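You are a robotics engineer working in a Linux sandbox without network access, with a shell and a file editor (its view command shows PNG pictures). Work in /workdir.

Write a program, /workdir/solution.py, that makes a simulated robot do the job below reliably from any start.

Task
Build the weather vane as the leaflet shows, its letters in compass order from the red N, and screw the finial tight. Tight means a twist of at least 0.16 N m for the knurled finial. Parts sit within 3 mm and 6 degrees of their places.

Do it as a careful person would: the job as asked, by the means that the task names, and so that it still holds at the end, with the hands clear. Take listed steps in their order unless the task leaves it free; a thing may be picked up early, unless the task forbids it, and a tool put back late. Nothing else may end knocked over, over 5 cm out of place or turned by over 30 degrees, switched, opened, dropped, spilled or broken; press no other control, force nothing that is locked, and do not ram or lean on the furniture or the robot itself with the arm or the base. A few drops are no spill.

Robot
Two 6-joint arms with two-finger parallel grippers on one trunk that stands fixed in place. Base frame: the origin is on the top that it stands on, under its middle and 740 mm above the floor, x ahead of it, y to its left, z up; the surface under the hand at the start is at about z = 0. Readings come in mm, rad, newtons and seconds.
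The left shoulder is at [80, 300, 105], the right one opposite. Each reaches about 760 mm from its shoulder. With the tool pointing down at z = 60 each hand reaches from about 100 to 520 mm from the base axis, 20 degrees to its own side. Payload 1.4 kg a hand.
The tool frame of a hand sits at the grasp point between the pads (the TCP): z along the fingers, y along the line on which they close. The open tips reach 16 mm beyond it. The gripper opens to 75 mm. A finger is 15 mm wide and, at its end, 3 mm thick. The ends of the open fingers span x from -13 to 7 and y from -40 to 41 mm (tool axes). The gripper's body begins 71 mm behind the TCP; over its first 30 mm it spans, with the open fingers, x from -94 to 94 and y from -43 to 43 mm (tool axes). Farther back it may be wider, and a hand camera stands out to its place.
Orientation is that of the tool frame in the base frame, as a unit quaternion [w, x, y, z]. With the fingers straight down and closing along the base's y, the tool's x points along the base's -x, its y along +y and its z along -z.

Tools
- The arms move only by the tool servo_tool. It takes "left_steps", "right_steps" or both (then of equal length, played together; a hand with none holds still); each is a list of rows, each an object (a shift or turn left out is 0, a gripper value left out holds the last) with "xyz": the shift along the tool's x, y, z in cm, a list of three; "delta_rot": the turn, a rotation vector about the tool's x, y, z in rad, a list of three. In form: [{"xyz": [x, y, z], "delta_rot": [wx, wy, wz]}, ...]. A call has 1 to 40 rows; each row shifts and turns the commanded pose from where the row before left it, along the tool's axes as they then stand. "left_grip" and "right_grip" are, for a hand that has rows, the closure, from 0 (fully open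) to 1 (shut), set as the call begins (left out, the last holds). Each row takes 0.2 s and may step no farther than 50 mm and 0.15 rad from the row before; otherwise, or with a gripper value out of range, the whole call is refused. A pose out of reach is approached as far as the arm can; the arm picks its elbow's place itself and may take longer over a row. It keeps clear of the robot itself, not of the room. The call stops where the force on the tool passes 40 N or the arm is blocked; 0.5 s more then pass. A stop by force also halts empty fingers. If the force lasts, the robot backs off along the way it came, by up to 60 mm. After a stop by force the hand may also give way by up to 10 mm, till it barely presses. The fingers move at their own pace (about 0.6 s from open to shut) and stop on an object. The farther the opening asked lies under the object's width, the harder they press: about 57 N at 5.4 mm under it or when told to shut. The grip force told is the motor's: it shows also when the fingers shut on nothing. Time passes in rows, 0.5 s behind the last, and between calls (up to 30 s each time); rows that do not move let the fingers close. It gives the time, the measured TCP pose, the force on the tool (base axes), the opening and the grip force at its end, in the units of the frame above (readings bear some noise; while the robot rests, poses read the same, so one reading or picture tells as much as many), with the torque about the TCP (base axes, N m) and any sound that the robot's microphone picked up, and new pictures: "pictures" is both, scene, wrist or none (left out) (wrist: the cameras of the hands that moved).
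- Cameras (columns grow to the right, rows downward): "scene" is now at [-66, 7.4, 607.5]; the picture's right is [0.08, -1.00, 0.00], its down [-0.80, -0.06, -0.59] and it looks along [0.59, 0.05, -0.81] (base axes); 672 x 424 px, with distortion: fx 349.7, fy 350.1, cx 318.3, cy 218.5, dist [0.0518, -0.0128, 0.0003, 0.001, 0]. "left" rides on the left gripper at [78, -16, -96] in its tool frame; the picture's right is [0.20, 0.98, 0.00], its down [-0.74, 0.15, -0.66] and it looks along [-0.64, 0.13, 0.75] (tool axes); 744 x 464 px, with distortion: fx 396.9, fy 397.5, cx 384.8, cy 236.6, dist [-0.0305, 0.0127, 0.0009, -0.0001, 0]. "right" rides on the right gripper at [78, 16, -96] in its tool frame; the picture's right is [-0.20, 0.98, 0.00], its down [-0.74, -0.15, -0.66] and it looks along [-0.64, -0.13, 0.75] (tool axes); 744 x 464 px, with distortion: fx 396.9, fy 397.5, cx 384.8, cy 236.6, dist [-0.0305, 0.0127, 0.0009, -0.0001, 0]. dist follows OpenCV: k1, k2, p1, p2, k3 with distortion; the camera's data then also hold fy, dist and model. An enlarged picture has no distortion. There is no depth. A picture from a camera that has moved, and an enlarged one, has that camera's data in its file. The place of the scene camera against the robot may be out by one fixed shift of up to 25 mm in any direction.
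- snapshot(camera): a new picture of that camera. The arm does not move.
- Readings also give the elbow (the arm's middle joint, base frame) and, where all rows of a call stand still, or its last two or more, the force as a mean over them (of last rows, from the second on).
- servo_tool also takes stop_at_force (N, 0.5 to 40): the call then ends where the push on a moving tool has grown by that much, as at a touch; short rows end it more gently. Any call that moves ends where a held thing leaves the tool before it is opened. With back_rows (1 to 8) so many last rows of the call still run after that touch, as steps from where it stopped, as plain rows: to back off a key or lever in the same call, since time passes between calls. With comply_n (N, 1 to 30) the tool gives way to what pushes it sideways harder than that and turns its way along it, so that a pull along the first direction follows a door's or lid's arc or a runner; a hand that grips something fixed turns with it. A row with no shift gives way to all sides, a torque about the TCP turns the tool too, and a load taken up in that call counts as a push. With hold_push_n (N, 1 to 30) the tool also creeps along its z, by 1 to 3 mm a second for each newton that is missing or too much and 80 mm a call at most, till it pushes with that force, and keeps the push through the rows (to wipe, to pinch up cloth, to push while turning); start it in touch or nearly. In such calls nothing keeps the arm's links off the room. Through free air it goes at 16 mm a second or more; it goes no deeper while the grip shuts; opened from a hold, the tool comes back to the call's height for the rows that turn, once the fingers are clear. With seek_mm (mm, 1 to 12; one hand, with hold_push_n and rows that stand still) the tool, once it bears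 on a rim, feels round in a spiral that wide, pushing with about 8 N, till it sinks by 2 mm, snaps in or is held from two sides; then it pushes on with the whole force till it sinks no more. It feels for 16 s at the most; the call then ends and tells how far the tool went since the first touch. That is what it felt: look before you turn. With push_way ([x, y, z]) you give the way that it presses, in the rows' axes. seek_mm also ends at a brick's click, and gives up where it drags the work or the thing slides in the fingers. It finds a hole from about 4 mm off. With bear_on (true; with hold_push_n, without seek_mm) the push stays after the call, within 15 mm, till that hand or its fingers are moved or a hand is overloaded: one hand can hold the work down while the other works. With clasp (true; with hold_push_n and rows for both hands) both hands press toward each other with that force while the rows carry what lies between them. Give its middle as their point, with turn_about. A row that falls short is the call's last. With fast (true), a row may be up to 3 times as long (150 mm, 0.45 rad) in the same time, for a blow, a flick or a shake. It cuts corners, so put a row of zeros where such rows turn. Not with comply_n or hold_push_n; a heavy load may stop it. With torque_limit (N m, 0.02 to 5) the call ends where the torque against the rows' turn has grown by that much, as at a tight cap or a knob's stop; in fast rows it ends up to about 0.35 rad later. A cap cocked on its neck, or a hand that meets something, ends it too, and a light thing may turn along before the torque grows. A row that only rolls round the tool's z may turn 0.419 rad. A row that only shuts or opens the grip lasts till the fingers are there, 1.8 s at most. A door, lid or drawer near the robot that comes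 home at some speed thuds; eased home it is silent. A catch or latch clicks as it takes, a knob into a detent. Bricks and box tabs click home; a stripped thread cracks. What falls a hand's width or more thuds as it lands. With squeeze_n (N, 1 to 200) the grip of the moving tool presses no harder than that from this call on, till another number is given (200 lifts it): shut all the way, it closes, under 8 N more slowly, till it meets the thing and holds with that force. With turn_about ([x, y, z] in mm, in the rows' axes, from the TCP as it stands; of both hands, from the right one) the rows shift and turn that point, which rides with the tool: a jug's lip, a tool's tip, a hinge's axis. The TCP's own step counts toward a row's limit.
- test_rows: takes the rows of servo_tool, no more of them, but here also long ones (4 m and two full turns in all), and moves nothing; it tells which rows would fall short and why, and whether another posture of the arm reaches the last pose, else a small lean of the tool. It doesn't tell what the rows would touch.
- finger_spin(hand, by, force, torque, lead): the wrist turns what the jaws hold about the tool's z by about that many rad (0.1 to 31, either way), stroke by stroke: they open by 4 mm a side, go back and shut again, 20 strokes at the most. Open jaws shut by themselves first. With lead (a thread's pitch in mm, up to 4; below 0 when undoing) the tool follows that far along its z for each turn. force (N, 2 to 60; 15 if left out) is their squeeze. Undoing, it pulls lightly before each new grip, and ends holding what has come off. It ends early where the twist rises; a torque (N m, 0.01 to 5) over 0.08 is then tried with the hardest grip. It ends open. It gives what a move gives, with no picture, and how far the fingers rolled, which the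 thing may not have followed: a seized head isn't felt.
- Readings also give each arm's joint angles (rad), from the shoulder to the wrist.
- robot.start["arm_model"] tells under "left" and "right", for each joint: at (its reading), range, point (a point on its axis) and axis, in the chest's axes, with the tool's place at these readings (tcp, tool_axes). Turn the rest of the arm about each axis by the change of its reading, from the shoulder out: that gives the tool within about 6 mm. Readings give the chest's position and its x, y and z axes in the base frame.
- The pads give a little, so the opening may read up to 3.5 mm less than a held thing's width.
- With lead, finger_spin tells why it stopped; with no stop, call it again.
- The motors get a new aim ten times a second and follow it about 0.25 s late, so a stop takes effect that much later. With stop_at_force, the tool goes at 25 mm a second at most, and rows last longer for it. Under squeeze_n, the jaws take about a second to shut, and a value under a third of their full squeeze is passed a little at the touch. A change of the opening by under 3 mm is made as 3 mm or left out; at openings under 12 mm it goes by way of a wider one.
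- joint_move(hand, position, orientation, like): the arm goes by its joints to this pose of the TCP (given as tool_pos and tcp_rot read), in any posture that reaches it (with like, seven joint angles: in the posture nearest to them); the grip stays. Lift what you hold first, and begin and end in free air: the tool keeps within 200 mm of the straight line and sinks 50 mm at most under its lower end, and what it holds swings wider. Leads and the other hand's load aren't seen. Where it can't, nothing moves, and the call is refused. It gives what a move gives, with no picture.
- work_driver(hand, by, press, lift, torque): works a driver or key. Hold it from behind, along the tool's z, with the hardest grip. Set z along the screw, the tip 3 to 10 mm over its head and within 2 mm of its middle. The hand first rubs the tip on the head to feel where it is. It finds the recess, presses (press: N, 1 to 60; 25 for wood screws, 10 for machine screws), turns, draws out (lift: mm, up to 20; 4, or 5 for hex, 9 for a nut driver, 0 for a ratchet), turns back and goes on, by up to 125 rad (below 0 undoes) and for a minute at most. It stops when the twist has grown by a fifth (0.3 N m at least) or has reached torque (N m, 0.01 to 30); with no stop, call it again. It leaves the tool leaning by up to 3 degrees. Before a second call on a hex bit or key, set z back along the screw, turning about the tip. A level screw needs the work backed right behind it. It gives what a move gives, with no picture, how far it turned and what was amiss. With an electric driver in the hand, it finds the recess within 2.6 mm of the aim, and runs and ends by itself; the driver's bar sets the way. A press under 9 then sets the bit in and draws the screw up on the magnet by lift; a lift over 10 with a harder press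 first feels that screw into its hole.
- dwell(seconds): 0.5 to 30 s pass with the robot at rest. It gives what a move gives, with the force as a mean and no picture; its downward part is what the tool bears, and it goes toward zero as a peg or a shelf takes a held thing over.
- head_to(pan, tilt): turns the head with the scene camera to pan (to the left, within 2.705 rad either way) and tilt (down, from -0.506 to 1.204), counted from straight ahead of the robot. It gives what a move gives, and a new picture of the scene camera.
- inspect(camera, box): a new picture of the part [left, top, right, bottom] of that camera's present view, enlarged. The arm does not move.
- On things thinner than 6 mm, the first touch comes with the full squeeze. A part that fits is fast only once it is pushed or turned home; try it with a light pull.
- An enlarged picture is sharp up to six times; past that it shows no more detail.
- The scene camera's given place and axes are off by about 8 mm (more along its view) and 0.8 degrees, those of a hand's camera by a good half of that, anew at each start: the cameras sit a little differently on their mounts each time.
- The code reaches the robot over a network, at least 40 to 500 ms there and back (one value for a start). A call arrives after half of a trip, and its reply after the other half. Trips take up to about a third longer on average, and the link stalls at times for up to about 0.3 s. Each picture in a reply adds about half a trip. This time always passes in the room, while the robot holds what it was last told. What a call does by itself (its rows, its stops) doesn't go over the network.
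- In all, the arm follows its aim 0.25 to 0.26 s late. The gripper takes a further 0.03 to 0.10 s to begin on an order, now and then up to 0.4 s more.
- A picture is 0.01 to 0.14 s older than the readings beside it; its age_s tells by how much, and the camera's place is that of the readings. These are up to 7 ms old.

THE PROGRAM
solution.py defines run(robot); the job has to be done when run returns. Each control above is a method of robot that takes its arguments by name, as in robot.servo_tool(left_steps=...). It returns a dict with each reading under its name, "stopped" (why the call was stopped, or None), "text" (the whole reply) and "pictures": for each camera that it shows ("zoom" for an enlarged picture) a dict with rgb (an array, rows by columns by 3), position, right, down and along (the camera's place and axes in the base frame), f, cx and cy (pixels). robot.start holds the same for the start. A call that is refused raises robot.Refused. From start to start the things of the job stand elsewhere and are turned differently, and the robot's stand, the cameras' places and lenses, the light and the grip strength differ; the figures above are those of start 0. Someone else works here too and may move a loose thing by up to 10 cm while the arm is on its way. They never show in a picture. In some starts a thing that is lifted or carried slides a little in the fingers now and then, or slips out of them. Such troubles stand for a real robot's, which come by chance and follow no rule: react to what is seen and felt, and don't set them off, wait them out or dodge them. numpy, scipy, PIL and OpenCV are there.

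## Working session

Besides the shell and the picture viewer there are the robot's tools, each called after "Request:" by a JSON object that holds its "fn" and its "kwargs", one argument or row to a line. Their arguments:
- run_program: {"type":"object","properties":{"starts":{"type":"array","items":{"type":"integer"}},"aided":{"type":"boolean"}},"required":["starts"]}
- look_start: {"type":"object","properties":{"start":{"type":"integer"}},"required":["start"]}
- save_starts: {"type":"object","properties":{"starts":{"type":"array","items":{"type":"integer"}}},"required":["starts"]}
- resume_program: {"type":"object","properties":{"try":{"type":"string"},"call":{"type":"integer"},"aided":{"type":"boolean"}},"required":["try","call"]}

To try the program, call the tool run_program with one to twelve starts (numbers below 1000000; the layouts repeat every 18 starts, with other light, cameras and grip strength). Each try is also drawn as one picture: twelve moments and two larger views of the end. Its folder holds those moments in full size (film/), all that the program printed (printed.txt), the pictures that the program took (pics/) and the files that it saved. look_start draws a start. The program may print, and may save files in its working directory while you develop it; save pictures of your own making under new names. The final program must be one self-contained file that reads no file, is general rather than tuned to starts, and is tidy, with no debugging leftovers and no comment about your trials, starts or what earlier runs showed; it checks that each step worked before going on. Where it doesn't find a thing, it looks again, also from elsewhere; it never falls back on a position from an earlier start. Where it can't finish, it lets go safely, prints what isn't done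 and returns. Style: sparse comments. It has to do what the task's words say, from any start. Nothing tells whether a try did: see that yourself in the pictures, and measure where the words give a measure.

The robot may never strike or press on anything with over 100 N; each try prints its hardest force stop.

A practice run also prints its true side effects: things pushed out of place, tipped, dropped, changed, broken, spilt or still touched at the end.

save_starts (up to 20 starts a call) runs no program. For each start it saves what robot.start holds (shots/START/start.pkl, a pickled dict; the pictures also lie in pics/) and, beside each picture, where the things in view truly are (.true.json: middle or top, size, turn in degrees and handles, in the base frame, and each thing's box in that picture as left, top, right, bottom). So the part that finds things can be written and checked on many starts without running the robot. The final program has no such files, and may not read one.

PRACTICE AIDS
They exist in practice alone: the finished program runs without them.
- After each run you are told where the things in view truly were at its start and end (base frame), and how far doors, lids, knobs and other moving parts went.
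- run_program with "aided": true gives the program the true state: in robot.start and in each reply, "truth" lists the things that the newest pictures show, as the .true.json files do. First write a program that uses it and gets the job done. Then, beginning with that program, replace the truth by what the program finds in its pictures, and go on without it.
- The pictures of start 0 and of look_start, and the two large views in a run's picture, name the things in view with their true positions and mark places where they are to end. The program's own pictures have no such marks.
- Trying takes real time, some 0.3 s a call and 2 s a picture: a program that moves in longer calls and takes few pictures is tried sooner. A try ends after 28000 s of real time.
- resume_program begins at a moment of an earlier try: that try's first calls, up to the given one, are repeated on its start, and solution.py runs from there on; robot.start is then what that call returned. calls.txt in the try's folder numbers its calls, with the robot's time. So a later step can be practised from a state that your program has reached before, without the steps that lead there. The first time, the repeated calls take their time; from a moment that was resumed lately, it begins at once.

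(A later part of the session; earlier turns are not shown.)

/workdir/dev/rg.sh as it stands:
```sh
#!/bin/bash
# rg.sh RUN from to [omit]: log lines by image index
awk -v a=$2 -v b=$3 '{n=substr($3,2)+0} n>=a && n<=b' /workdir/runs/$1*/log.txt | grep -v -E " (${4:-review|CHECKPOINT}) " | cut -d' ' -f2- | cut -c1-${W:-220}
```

View /tmp/m.png

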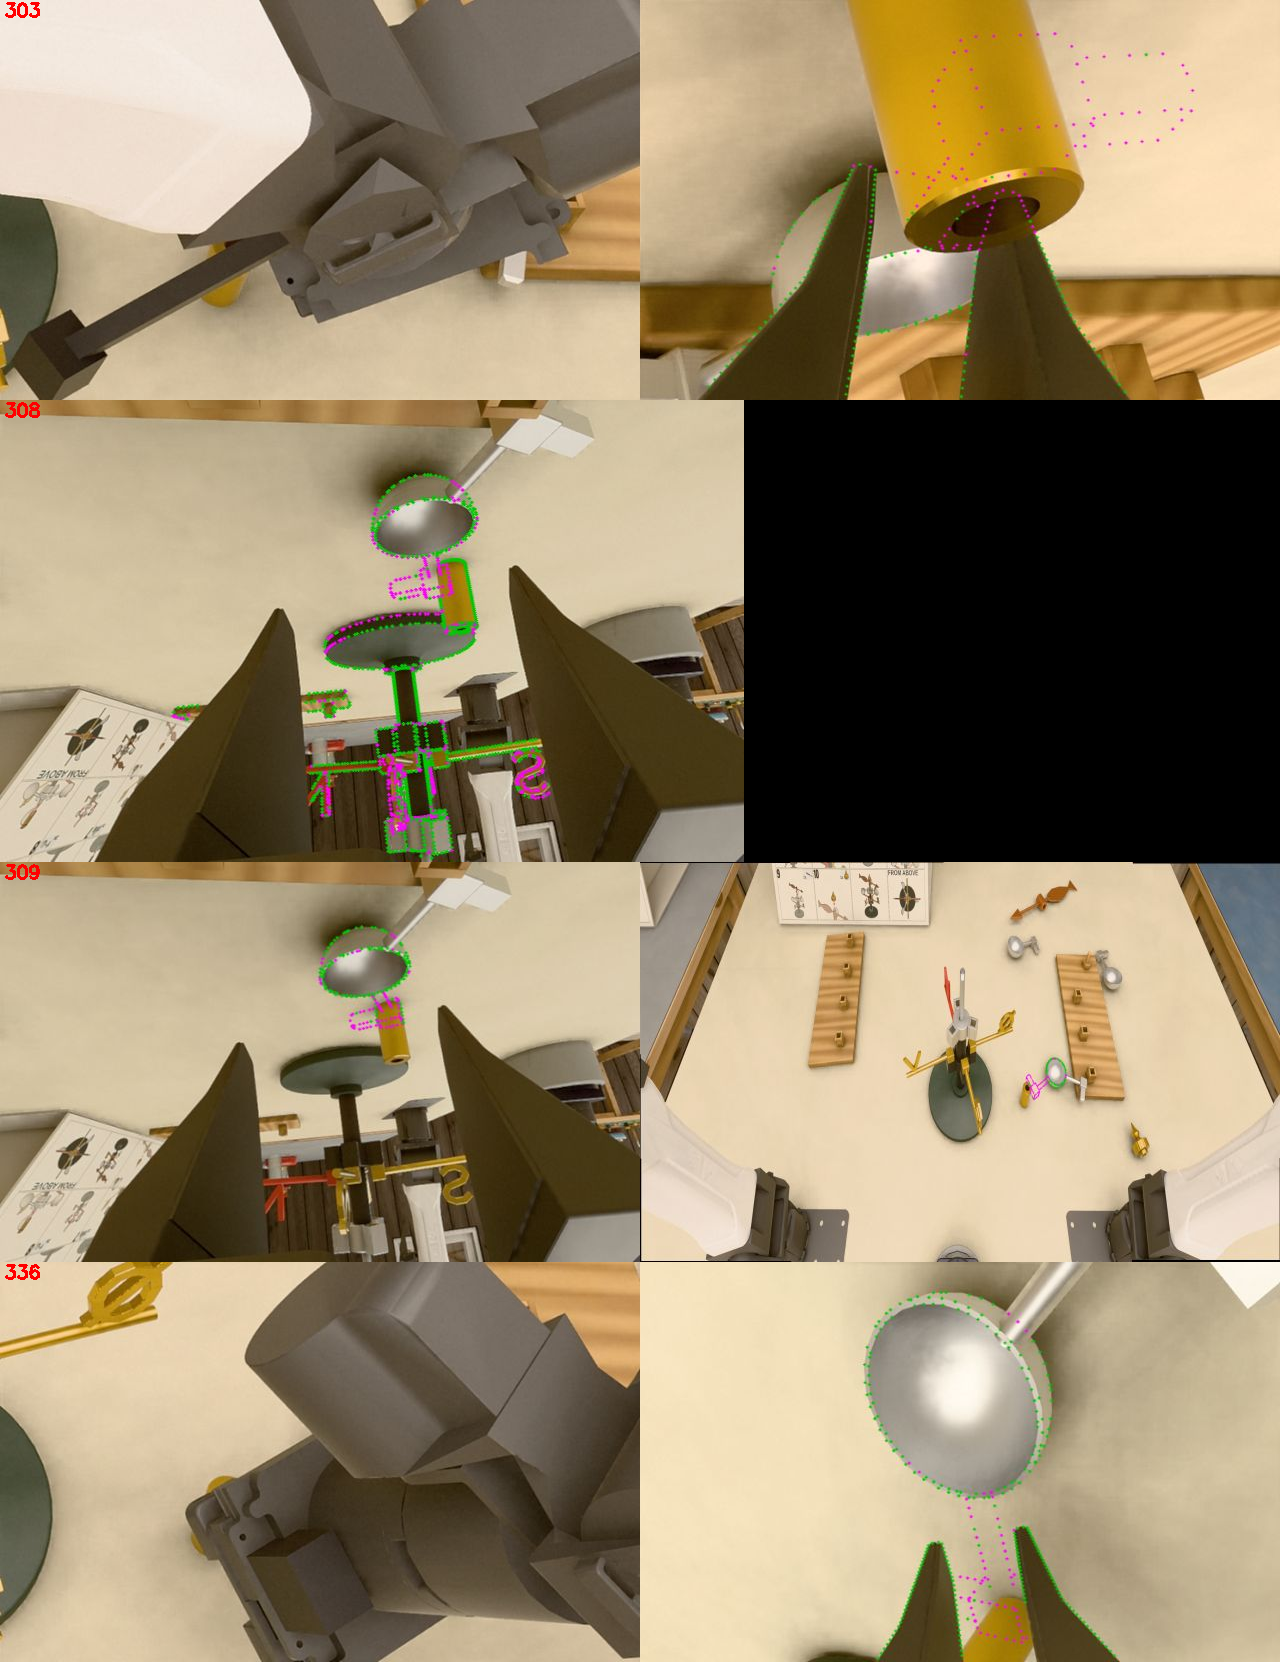

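```bash
cd /workdir && cat > dev/fn.py <<'E'
import re,sys,glob
for f in sorted(glob.glob('/workdir/src/*.py')):
    s=open(f).read()
    for n in sys.argv[1:]:
        for m in re.finditer(r'^( *)def '+n+r'\(.*?(?=^\1(?:def |class |@)|^class |^def |\Z)',s,re.S|re.M):
            print('#',f[-12:]); print(m.group(0).rstrip()+'\n')
E
python3 dev/fn.py examine; grep -n "def " src/j_look.py src/g_find.py | cut -c1-140
```

```text
# rc/j_look.py
    def examine(self, part):
        """Looks at a loose part from close by, or else with the scene camera; one that isn't there is forgotten."""
        bench, kind = self.bench, part.kind
        part.checked, seen = True, Thing(kind, part.T)
        arm, close = self.look_out(apply(part.T, core_of(kind)[::3]), (180, 220, 270, 330), part)
        if arm:
            self.best_pose(arm, part, close)
        elif part.disturbed:
            for each in self.arms.values():
                self.park(each)
            bench.review()
            return
        if part.quality < 0.4:
            bench.things.remove(part)
            bench.ghosts = bench.ghosts[-9:] + [seen]
            raise Trouble(f'the {kind.name} is not where it was seen')
        if arm:
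            arm.learn()
        if arm and kind is FISH:
            self.right_way_up(arm, part)

src/j_look.py:8:def camera_turns(view, things, span):
src/j_look.py:30:def rocked(kind, angles):
src/j_look.py:36:    def __init__(self, rig, bench):
src/j_look.py:39:    def travel(self, arm, goal, opening=None, clear=True):
src/j_look.py:56:    def arrive(self, arm, T, away, opening=None):
src/j_look.py:70:    def park(self, arm, clear=True):
src/j_look.py:78:    def calibrate_camera(self, arm):
src/j_look.py:89:    def calibrate_arm(self, arm):
src/j_look.py:101:    def check_rack(self, arm, view, rack, seen):
src/j_look.py:113:    def locate(self, arm):
src/j_look.py:119:    def locate_in(self, arm, view):
src/j_look.py:143:    def views_of(self, arms, P, spare):
src/j_look.py:146:    def measure(self, arms, views, bodies, loose, search=3.0, context=()):
src/j_look.py:159:    def posts(self, arm, target, distances, rises):
src/j_look.py:174:    def hidden_share(self, eyes, P, blockers):
src/j_look.py:181:    def look_out(self, P, distances, part=None):
src/j_look.py:198:    def examine(self, part):
src/j_look.py:219:    def best_pose(self, arm, part, close):
src/j_look.py:230:        def rated(T):
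src/j_look.py:250:    def right_way_up(self, arm, fish):
src/j_look.py:263:    def look_around(self):
src/g_find.py:11:    def __init__(self, kind, T):
src/g_find.py:16:    def balls(self):
src/g_find.py:19:    def middle(self):
src/g_find.py:22:    def leans(self):
src/g_find.py:28:    def attach(self, parent):
src/g_find.py:33:def resting(kind, R, place):
src/g_find.py:39:def stitch(views, f=1000.0):
src/g_find.py:53:    def __init__(self, view, wall):
src/g_find.py:88:    def mask(self, balls, spare=1.5):
src/g_find.py:96:    def free(self, colour, known, hidden):
src/g_find.py:98:        def masked(things, spare):
src/g_find.py:104:    def silhouettes(self, colour):
src/g_find.py:111:    def mm(self, u):
src/g_find.py:114:    def seeds(self, free, blur, count):
src/g_find.py:122:    def fill(self, thing, others=()):
src/g_find.py:133:    def guesses(self, kind, seed, free, attitudes):
src/g_find.py:149:        def painted(cells, d, paint):
src/g_find.py:172:    def judge(self, thing, others, sigma, reaches=WIDE_REACHES, search=0.0):
src/g_find.py:191:    def edges_of(self, thing):
src/g_find.py:197:    def quality(self, outline, others):
src/g_find.py:205:    def rate(self, thing, free, others):
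src/g_find.py:225:    def best(self, kind, seed, free, others, leaning):
src/g_find.py:237:    def hunt(self, kinds, known, hidden, leaning, least, ghosts=()):
src/g_find.py:260:def settle(thing, eye, others):
src/g_find.py:273:def core_of(kind):
src/g_find.py:279:def find_wall(view):
src/g_find.py:287:def find_leaflet(view, wall):
src/g_find.py:306:def letters_in(sight, T, kinds):
src/g_find.py:317:def find_racks(sight, known, hidden, kinds):
src/g_find.py:337:def calibrate_scene(view, things, search):
```

```bash
cd /workdir && W=190 dev/rg.sh 048_start89 450 560 'review|CHECKPOINT|measure|move|locate|turn|plant|back|post|off' | head -60; grep "review wind cup" runs/048_start89/log.txt | cut -c1-100 | awk '{print $2,$3,$7,$8,$9}' | paste - - - | head -30
```

```text
c1122 i450 seated wind cup 0.88 [-0.35 0.23 -0.14] [0.07 0.52 -0.18]
c1122 i450 PLAN wind cup right peg 14.2 41.6 0 -75
c1132 i453 pick miss [0.13 -1.9 0.4]
c1139 i455 swept -75 [2.18 0.06 -67.8] 0.78
c1139 i455 PLAN wind cup right peg 9.64 41.6 0 0
c1155 i472 pick miss [-0.96 -1.39 1]
c1157 i472 width 40.8 [1.18 0.3 1.29]
c1162 i481 DELIVER peg 1.13 0 0
c1201 i532 seated wind cup 0.12 [0.12 -0.7 -0.17] [5.21 3.24 -3.14]
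c1201 i532 TROUBLE the wind cup is not seen on the vane
c1223 i534 examine wind cup (0.74 0.73 0.72 0.64 0.74 0.73 0.73 0.24 0.16 0.24) [1.07 3.39] [106.2 -177.8 8.2] [0.17 0.98 0.01]
c1223 i535 PLAN wind cup left peg 12.3 6 0 60
c1235 i539 pick miss [0.79 0.21 -1.64]
c1242 i541 swept 60 [-2.49 0.53 62] 0.84
c1242 i541 PLAN wind cup left peg 8.43 6 0 0
c1255 i546 pick miss [-0.18 1.01 -0.38]
c1257 i546 width 4.9 [1.29 -0.06 0.52]
c1262 i547 DELIVER peg 5.12 0 0
c1299 i558 seated wind cup 0.87 [-0.19 0.03 -0.26] [0.13 -0.28 0.19]
c1299 i558 PLAN wind cup right lay 17.4 6 0 0
c755 i304 0.79 True 0.97	c755 i304 0.76 True 0.95	c755 i304 0.47 True 0.68
c792 i321 0.78 True 0.97	c792 i321 0.76 True 0.95	c792 i321 0.48 True 0.7
c836 i337 0.78 True 0.97	c836 i337 0.75 True 0.97	c836 i337 0.48 True 0.7
c874 i350 0.78 True 0.95	c874 i350 0.76 True 0.95	c874 i350 0.47 True 0.68
c922 i370 0.78 True 1	c922 i370 0.76 True 0.97	c922 i370 0.49 True 0.7
c967 i388 0.78 True 0.97	c967 i388 0.76 True 0.95	c967 i388 0.45 True 0.72
c1001 i402 0.8 True 1	c1001 i402 0.76 True 0.95	c1001 i402 0.47 True 0.7
c1048 i424 0.79 True 1	c1048 i424 0.76 True 0.92	c1048 i424 0.46 True 0.68
c1220 i532 0.79 True 0.97	c1220 i532 0.16 True 0.03	c1856 i731 0.84 True 1
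c1856 i731 0.72 True 1	c1856 i731 0.85 True 1	
```

```bash
cd /workdir && sed -n 1,35p src/j_look.py; sed -n 143,290p src/j_look.py
```

```text
# ---------------------------------------------------------------- moving about and looking

NEW_POSE, NEAR_POSE, AT_REST = (6, 6, 6, 3, 3, 3), (2, 2, 2, 0.8, 0.8, 0.8), (1.4, 1.4, 1.4, 0.5, 0.5, 0.5)


def camera_turns(view, things, span):
    """Some turns of a camera, the likeliest first, that bring the outlines of things onto edges."""
    outlines = [Outline(view, t, things, int(t.solid.radius), False) for t in things]
    if sum(len(o.P) for o in outlines) < 20:
        return []
    u, normal, weight = (np.concatenate([getattr(o, name) for o in outlines]) for name in ('u', 'normal', 'weight'))
    rays = np.c_[u - view.centre, np.full(len(u), view.f)]
    sectors = np.round(heading(normal) / (PI / 8)).astype(int) % 8
    maps = view.edge_maps(4)
    swings = np.linspace(-span, span, 2 * int(span / 0.01) + 1)
    turns = np.stack(grid(swings, swings, swings[::2]), 1)
    scores = []
    for R in np.array_split(Rot.from_rotvec(turns).as_matrix(), len(swings)):
        x, y = np.clip((view.pixels(rays @ R) + 0.5) / 4, 0, view.size // 4 - 1).astype(int).T
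        scores.append(weight @ maps[sectors[:, None], y, x])
    scores, found = np.concatenate(scores) * (1 - 0.1 * (turns ** 2).sum(1) / span ** 2), []
    for _ in range(6):
        found.append(turns[scores.argmax()])
        scores[np.linalg.norm(turns - found[-1], axis=1) < 2 * DEG] = 0
    return found


def rocked(kind, angles):
    """Turns of a part about its own axes, by some degrees either way, that leave most of its edges near their places."""
    return [turning(rot(axis * angle * DEG), kind.solid.P.mean(0)) for angle in angles for axis in (EY, -EY, EX, -EX, EZ, -EZ)]


class Observer:
    def views_of(self, arms, P, spare):
        return [self.rig.look(camera, P, spare) for camera in ['scene'] + [arm.hand for arm in arms]]

    def measure(self, arms, views, bodies, loose, search=3.0, context=()):
        """Fits bodies and hands to views from the scene camera and the cameras of some arms, the working one first."""
        dump(self, arms, views, bodies, loose, search, context)  #dbg
        pairs = list(context) + [(view, body) for view in views for body in bodies]
        pairs += [(view, finger) for view in views for finger in arms[0].fingers if view.frame is not arms[0].mount]
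        others = [t for t in self.bench.things if t not in bodies]
        loose = {**{arm.frame: AT_REST for arm in arms}, arms[0].frame: NEAR_POSE, **loose}
        fit = Fit([], bodies, search, (3.5, 2.5, 1.6, 1.0, 0.7) if search > 4 else (2.0, 1.3, 0.9, 0.7), 240, pairs, others, loose)
        note('measure', [(b.kind.name[:6], [f'{fit.support(b, view=v):.2f}/{fit.seen(b, view=v):.0f}' for v in views]) for b in bodies],  #dbg
             [np.r_[f.T[:3, 3] - T[:3, 3], apart(f.T, T)[1] / DEG] for f, T in fit.before.items()])  #dbg
        show('measure', views, bodies + arms[0].fingers)  #dbg
        return fit

    def posts(self, arm, target, distances, rises):
        """Postures, the present one first, from which a hand's camera would face a point; the camera's poses; their costs."""
        distance, azimuth, rise = grid(distances, np.arange(-2.2, 2.21, 0.2) + heading(target - BASE[arm.hand]), vec(*rises) * DEG)
        R = tool_rot(azimuth, 62 * DEG - rise)
        sight = (rz(azimuth) @ ry(rise))[..., 0]
        Q = ik(arm, pose(target - sight * distance[:, None] - R @ arm.mount.T[:3, 3], R))
        Q = np.vstack([arm.q, Q[arm.margin(Q) > 0.17]])
        eyes = fk(arm, Q) @ arm.mount.T
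        ray = target - eyes[:, :3, 3]
        fit = (unit(ray) * (fk(arm, Q)[:, :3, :3] @ ry(-28 * DEG) @ EZ)).sum(1) > 0.992
        obstacles = self.bench.obstacles(arm, alone=True, extra=self.bench.swept([CUP, FISH, *LETTERS]))
        fit[fit] = obstacles.of_arm(arm, Q[fit], OPEN) > 24
        cost = np.linalg.norm(ray, axis=1) / 250 + 2 * (unit(ray) @ unit(target - self.rig.scene.world()[:3, 3])) ** 2
        return Q, eyes[:, :3, 3], np.where(fit, cost + arm.shyness(fk(arm, Q)), np.inf)

    def hidden_share(self, eyes, P, blockers):
        """For each eye, the share of some points that is hidden by solids at their poses."""
        shares = np.zeros(len(eyes))
        for k, eye in enumerate(eyes):
            shares[k] = np.any([solid.hides(apply(inv(T), eye), apply(inv(T), P), grow=1) for solid, T in blockers] + [0 * P[:, 0]], 0).mean()
        return shares

    def look_out(self, P, distances, part=None):
        """Takes a free hand to where its camera sees some points well; gives the arm and its view of the table."""
        options, target = [], P.mean(0)
        blockers = [(t.solid, t.world()) for t in self.bench.things if t is not part and norm(t.middle() - target) < t.solid.radius + 120]
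        for arm in [a for a in self.arms.values() if a.held is None]:
            Q, eyes, cost = self.posts(arm, target, distances, (30, 42, 54, 66))
            live = np.argsort(cost)[:min(50, np.isfinite(cost).sum())]
            cost[live] += 5 * self.hidden_share(eyes[live], P, blockers)
            if part and part.kind is FISH:
                cost[live] += 4 - 4 * abs(unit(eyes[live] - target) @ part.T[:3, 1])
            options += [(cost[k], arm, Q[k]) for k in live]
        if not options:
            return None, None
        _, arm, q = min(options, key=lambda o: o[0])
        self.travel(arm, q, OPEN)
        return arm, Sight(self.locate(arm)[0], self.bench.wall)

    def examine(self, part):
        """Looks at a loose part from close by, or else with the scene camera; one that isn't there is forgotten."""
        bench, kind = self.bench, part.kind
        part.checked, seen = True, Thing(kind, part.T)
        arm, close = self.look_out(apply(part.T, core_of(kind)[::3]), (180, 220, 270, 330), part)
        if arm:
            self.best_pose(arm, part, close)
        elif part.disturbed:
            for each in self.arms.values():
                self.park(each)
            bench.review()
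            return
        if part.quality < 0.4:
            bench.things.remove(part)
            bench.ghosts = bench.ghosts[-9:] + [seen]
            raise Trouble(f'the {kind.name} is not where it was seen')
        if arm:
            arm.learn()
        if arm and kind is FISH:
            self.right_way_up(arm, part)

    def best_pose(self, arm, part, close):
        """Gives a loose part the pose that fits a close view and the scene camera's picture best."""
        bench, kind = self.bench, part.kind
        others = [t for t in bench.things if t is not part and (t.parent or norm(t.middle() - part.middle()) < t.solid.radius + 160)]
        sights, starts = [close, bench.sight][:2 - part.disturbed], [part.T]
        frees = [sight.free(kind.colour, others, BASES) for sight in sights]
        for sight, free in zip(sights, frees):
            around = free & sight.mask(np.r_[part.middle(), kind.solid.radius / 2 + 20][None])
            for seed in sight.seeds(around, 8.0, 1):
                starts += [t.T for leaning in (False, True) for _, t in sight.best(kind, seed, free, others, leaning)[:3]]

        def rated(T):
            thing = Thing(kind, T)
            fit = Fit([s.view for s in sights], [thing], 14, WIDE_REACHES[1:], 200, others=others, loose={thing: (10, 10, 8, 10, 10, 10), arm.frame: AT_REST})
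            ratings = []
            for sight, free, outline in zip(sights, frees, fit.outlines):
                thing.quality = sight.quality(outline, others)
                ratings.append(sight.rate(thing, free, others))
            result = np.average(ratings, weights=(2, 1)[:len(sights)]), thing.T, arm.frame.T
            fit.undo()
            return result

        found = [rated(T) for T in starts]
        for _ in range(2):
            rating, T, _ = max(found, key=lambda f: f[0])
            found += [rated(T @ S) for S in rocked(kind, (13, 28))] if 0.25 < rating < 0.62 else []
        part.quality, T, arm.frame.T = max(found, key=lambda f: f[0])
        note('examine', kind.name, [f[0] for f in found], vec(*apart(part.T, T)) / (1, DEG), T[:3, 3], T[2, :3])  #dbg
        part.T = T
        show('examine', [s.view for s in sights], [part])  #dbg

    def right_way_up(self, arm, fish):
        """The fish's eye is above its middle line."""
        view = self.rig.look(arm.hand, apply(fish.T, [(x, 0, z) for x in (-70, -20) for z in (-5, 31)]), 6)
        flipped = fish.T @ pose((0, 0, 26), rx(PI))
        patch = np.stack(grid(np.arange(-8, 8.1, 0.5), [0], np.arange(-5, 5.1, 0.5)), 1) + (-36, 0, 13)
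        u = view.project(apply(fish.T, patch)).astype(np.float32)
        light = cv2.remap(view.smooth[..., 0], u[:, :1], u[:, 1:], cv2.INTER_LINEAR)[:, 0]
        dark = light < 0.6 * np.median(light)
        note('eye', dark.sum(), patch[dark].mean(0) if dark.any() else '')  #dbg
        show('eye', [view], [fish])  #dbg
        if dark.sum() > 6 and patch[dark, 2].mean() < 12:
            fish.T = flipped

    def look_around(self):
        """Searches the table with the hands' cameras till all parts are known."""
        bench = self.bench
        scene = bench.sight
        pixels = [scene.view.project(apply(bench.foot.T, (0, 0, z))) for z in (100, 0)]
        for colour in dict.fromkeys(kind.colour for kind in bench.missing(PARTS)):
            pixels += scene.seeds(scene.free(colour, bench.things, BASES), 8.0, 1)
        for spot in [scene.view.on_level(u, 0) for u in pixels] + [vec(x, y, 0) for x in (480, 230) for y in (0, 260, -260, 450, -450)]:
            if not bench.missing(PARTS):
                return
            arm, sight = self.look_out(spot + ring(50, 5, 8), (280, 340, 400))
            if arm:
                known = list(bench.things)
                bench.hunt(sight)
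                for thing in bench.things:
                    thing.disturbed |= thing not in known
                show('around', [sight.view], bench.things)  #dbg
```

```bash
cd /workdir && sed -n 1,38p src/g_find.py; sed -n 120,278p src/g_find.py; grep -n -i "cup" src/c_parts.py
```

```text
# ---------------------------------------------------------------- finding things

FLAT = (15, 15, 0.7, 0.4, 0.4, 15)
LOOSE = (15, 15, 5, 20, 20, 20)
WIDE_REACHES = (6, 4.5, 3, 2, 1.4, 1.0)


class Thing(Frame):
    def __init__(self, kind, T):
        super().__init__(T, solid=kind.solid)
        self.kind, self.quality, self.clearings, self.shoves = kind, 0.0, 0, 0
        self.checked = self.disturbed = False

    def balls(self):
        return np.c_[apply(self.world(), self.kind.balls[:, :3]), self.kind.balls[:, 3]]

    def middle(self):
        return apply(self.world(), self.solid.centre)

    def leans(self):
        up = self.world()[2, :3]
        if self.kind in ROUND:
            return min(abs(math.acos(up[2] * 0.99999) - math.acos(R[2, 2] * 0.99999)) for R in self.kind.rests) > 0.2
        return min(norm(up - R[2]) for R in self.kind.rests) > 0.3

    def attach(self, parent):
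        self.T, self.parent = self.world() if parent is None else inv(parent.world()) @ self.world(), parent
        self.expect(self.T, None)


def resting(kind, R, place):
    """The pose with attitude R that touches the table and has its middle over a place."""
    P = kind.solid.points @ R.T
    return pose(np.r_[(place - R @ kind.solid.centre)[:2], -P[:, 2].min()], R)


        return [p[::-1] * 4.0 + 1.5 for p in sorted(peaks, key=lambda p: -density[tuple(p)])[:count]]

    def fill(self, thing, others=()):
        """The share of a thing's visible body that has its colour."""
        P, eye = apply(thing.world(), core_of(thing.kind)), self.view.frame.world()[:3, 3]
        seen = self.view.inside(self.view.project(P))
        for other in list(others) + [f for f, _ in self.view.blockers]:
            O = inv(other.world())
            seen &= ~other.solid.hides(apply(O, eye), apply(O, P), grow=0.5)
        u = self.view.project(P[seen]).round().astype(int)
        colours = [thing.kind.colour] + ['wood'] * (thing.kind is FISH)
        return float(np.any([self.colours[c][u[:, 1], u[:, 0]] for c in colours], 0).mean()) if len(u) else 0.0

    def guesses(self, kind, seed, free, attitudes):
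        """The poses near a seed, one for each of the best attitudes, whose body lies on its colour and outline on edges."""
        view, mm, size = self.view, self.mm(seed), kind.solid.radius
        yaws = np.arange(0, 2 * PI, min(0.26, 8 / size))
        poses = []
        for R in attitudes:
            T = resting(kind, R, np.zeros(3))
            place = view.on_level(seed, apply(T, kind.solid.centre)[2]) * (1, 1, 0)
            upright = abs(R[2, 2]) > 0.999
            poses.append(pose(place, rz(yaws[yaws < (kind.period if upright else 2 * PI)])) @ T)
        poses, counts = np.concatenate(poses), [len(turned) for turned in poses]
        scale = max(1, round(max(1.3, size / 45) / mm))
        reach = int(min(0.75 * size, 60) / mm / scale) + 2
        paint = cv2.resize(free.astype(np.float32), None, fx=1 / scale, fy=1 / scale, interpolation=cv2.INTER_AREA)
        cells = ((view.project(apply(poses, core_of(kind))) + 0.5) / scale).astype(int)

        def painted(cells, d, paint):
            x = np.clip(cells[..., :1] + d, 0, paint.shape[1] - 1)
            y = np.clip(cells[..., 1:] + d, 0, paint.shape[0] - 1)
            return paint[y[..., None], x[..., None, :]].mean(-3)

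        d = np.arange(-reach, reach + 1)
        soft = cv2.GaussianBlur(paint, (0, 0), 1.2)
        rough = np.concatenate([painted(cells[k:k + 200], d[::3], soft).max((1, 2)) for k in range(0, len(cells), 200)])
        found = []
        ends = np.cumsum([0] + counts)
        for k in {*np.argsort(-rough)[:60], *(a + rough[a:b].argmax() for a, b in zip(ends, ends[1:]))}:
            thing = Thing(kind, poses[k])
            outline = Outline(view, thing, most=140)
            if len(outline.P) > 10:
                around = ((outline.u + outline.normal * (1.5 / mm + 1.5 * scale))[outline.rim] + 0.5) / scale
                score = (outline.scores(scale, reach) / outline.weight.sum() + 0.35 * painted(cells[k], d, paint)
                         - 0.35 * painted(around.astype(int), d, paint))
                y, x = np.unravel_index(score.argmax(), score.shape)
                middle = thing.middle()
                shift = view.on_level(view.project(middle) + vec(d[x], d[y]) * scale, middle[2]) - middle
                found.append((score.max(), shifted(poses[k], shift)))
        return [T for _, T in sorted(found, key=lambda f: -f[0])]

    def judge(self, thing, others, sigma, reaches=WIDE_REACHES, search=0.0):
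        """Fits a thing to the view and rates the result."""
        falls = thing.kind.leans and others is not None
        near = [o for o in others or [] if o is not thing]
        if falls:
            settle(thing, self.view.frame.world()[:3, 3], near)
        pivot = Frame(pose(thing.middle()), sigma=sigma)
        thing.attach(pivot)
        if thing.kind.colour in ('wood', 'green'):
            Fit([self.silhouettes(thing.kind.colour)], [thing], reaches=reaches[:-1], most=160, others=near)
            reaches = reaches[-2:]
        fit = Fit([self.view], [thing], search, reaches, 160, others=near)
        thing.attach(None)
        if falls:
            settle(thing, self.view.frame.world()[:3, 3], near)
            fit = Fit([self.view], [thing], reaches=reaches[-2:], most=160, others=near, loose={thing: (3, 3, 0.2, 0.5, 0.5, 2)})
        thing.quality = self.quality(fit.outlines[0], near)
        return thing

    def edges_of(self, thing):
        key = thing.kind, thing.world().tobytes()
        if key not in self.edges:
            self.edges[key] = Outline(self.view, thing, most=2000).u
        return self.edges[key]

    def quality(self, outline, others):
        """How well a thing is borne out by edges that no other thing accounts for, and by its colour."""
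        known = cKDTree(np.vstack([np.zeros((1, 2))] + [self.edges_of(other) for other in others]))
        outline.weight = outline.weight * np.where(known.query(outline.u)[0] * outline.mm > 2, 1, 0.01)
        framed = self.view.inside(self.view.project(apply(outline.body.world(), core_of(outline.body.kind)))).mean()
        shown = framed * outline.weight.sum() / max(outline.whole, 1.0)
        return outline.support() * min(1.0, 0.6 + 0.65 * self.fill(outline.body, others)) * min(1.0, 0.4 + 1.5 * shown)

    def rate(self, thing, free, others):
        """A thing's quality, less for colour that it leaves unexplained and for leaning on nothing."""
        u, mm = self.view.project(thing.middle()), self.mm(self.view.project(thing.middle()))
        r = (thing.solid.radius + 40) / mm
        low, high = np.clip(u - r, 0, self.view.size - 2).astype(int), np.clip(u + r, 2, self.view.size).astype(int)
        paint = free[low[1]:high[1], low[0]:high[0]]
        shape = np.ones(paint.shape, np.uint8)
        for piece in thing.solid.pieces:
            cv2.fillConvexPoly(shape, cv2.convexHull((self.view.project(apply(thing.world(), piece.points)) - low).round().astype(np.int32)), 0)
        away = np.minimum(cv2.distanceTransform(shape, cv2.DIST_L2, 3), 1e3) * mm
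        spill = 6 if thing.kind.colour == 'steel' else 3
        rating = thing.quality * (0.55 + 0.45 * paint[away < spill].sum() / (paint[away < 26].sum() + 1))
        if thing.leans():
            balls = thing.balls()
            gap = min([ball_gaps(balls[None, :, :3], balls[:, 3], o.balls()).min() for o in others] + [FAR])
            steep = max(0.0, abs(thing.T[2, 0]) - 0.35) * (thing.kind in (CUP, FISH, *LETTERS))
            rating -= (0.02 if gap < 8 else 0.15) + 0.6 * steep
        on_table = (thing.middle()[:2] == np.clip(thing.middle()[:2], *self.corners)).all()
        return rating if on_table and paint[away < 2].sum() > 0.2 * (away < 0.5).sum() else 0.0

    def best(self, kind, seed, free, others, leaning):
        """Ratings and poses for a thing of a kind near a seed, the likeliest first."""
        attitudes, sigma = (kind.leans, LOOSE) if leaning else (kind.rests, FLAT if kind not in (FISH, CUP) else (15, 15, 1.5, 3, 3, 15))
        things = [self.judge(Thing(kind, T), others, sigma) for T in self.guesses(kind, seed, free, attitudes)[:12 if leaning else 6]]
        found = sorted([(self.rate(t, free, others), t) for t in things], key=lambda f: -f[0])
        rng = np.random.default_rng(0)
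        for k in range(16 if leaning and found and found[0][0] > 0.3 else 0):
            start = found[k % 2 % len(found)][1]
            thing = self.judge(Thing(kind, turning(rot(rng.normal(0, 0.2, 3)), start.middle()) @ start.T), others, sigma)
            found = sorted(found + [(self.rate(thing, free, others), thing)], key=lambda f: -f[0])
        return found

    def hunt(self, kinds, known, hidden, leaning, least, ghosts=()):
        """Looks for things of one colour among the patches that no known thing explains; ghosts are finds that proved false."""
        kinds, found = list(kinds), []
        while kinds:
            free = self.free(kinds[0].colour, known + found, hidden)
            options = []
            for seed in self.seeds(free, 8.0, 2 * len(kinds) + 3):
                near = [t for t in known + found if norm(self.view.project(t.middle()) - seed) * self.mm(seed) < t.solid.radius + 140]
                for key in [(kind, way, *(seed // 8), len(near)) for kind in dict.fromkeys(kinds) for way in {False, leaning}]:
                    if key not in self.tried:
                        self.tried[key] = self.best(key[0], seed, free, near, key[1])[:1]
                    for _, thing in self.tried[key]:
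                        doubts = sum(g.kind is thing.kind and norm(g.middle() - thing.middle()) < 35 for g in ghosts)
                        options.append((self.rate(thing, free, near) - 0.1 * doubts, thing))
            rating, thing = max(options, key=lambda o: o[0], default=(0, None))
            if rating < least:
                break
            thing.quality = rating
            found.append(thing)
            kinds.remove(thing.kind)
        return found


def settle(thing, eye, others):
    """Slides a thing along the line of sight till it lies on the table or on other things."""
    away = unit(thing.middle() - eye)
    P = apply(thing.T, thing.solid.P[::5])
    slide = -P[:, 2].min() / away[2]
    near = [(inv(o.world()), piece) for o in others if o.kind.colour in ('wood', 'green') for piece in o.solid.pieces
            if norm(apply(o.world(), piece.centre) - thing.middle()) < piece.radius + thing.solid.radius]
    for back in np.arange(0, 50, 2.0):
        if all(piece.depth(apply(T, P + (slide - back) * away)).min() > -1.0 for T, piece in near):
            thing.T = shifted(thing.T, (slide - back) * away)
            return


def core_of(kind):
    """Some points spread through the body of a kind."""
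    balls = kind.balls[kind.balls[:, 2] < 60]
    return balls[np.linspace(0, len(balls) - 1, min(len(balls), 40)).astype(int), :3]


63:def make_cup():
69:    return Kind('wind cup', 'steel', pieces, balls, [(apply(bowl, ring(19.9, 0, 40)), EY)])
129:CUP, FISH, FINIAL, FOOT = make_cup(), make_fish(), make_finial(), make_foot()
130:LETTER_RACK, CUP_RACK = make_rack('letter rack', RACK_SEATS, []), make_rack('cup rack', [vec(-20, y, 32) for y in (-100, -34, 32)], [(20, 103)])
141:PARTS = [*STACK, *LETTERS, CUP, CUP, CUP]
164:        ([CUP], tipped((0.2, 1, 0), (-0.04, -1, 0)), rolled((-0.35, -0.1, 0.15, 0.4), 20), 2 * PI),
168:        ([LETTER_RACK, CUP_RACK, FOOT, LEAFLET], tipped(EZ), [], 2 * PI)):
```

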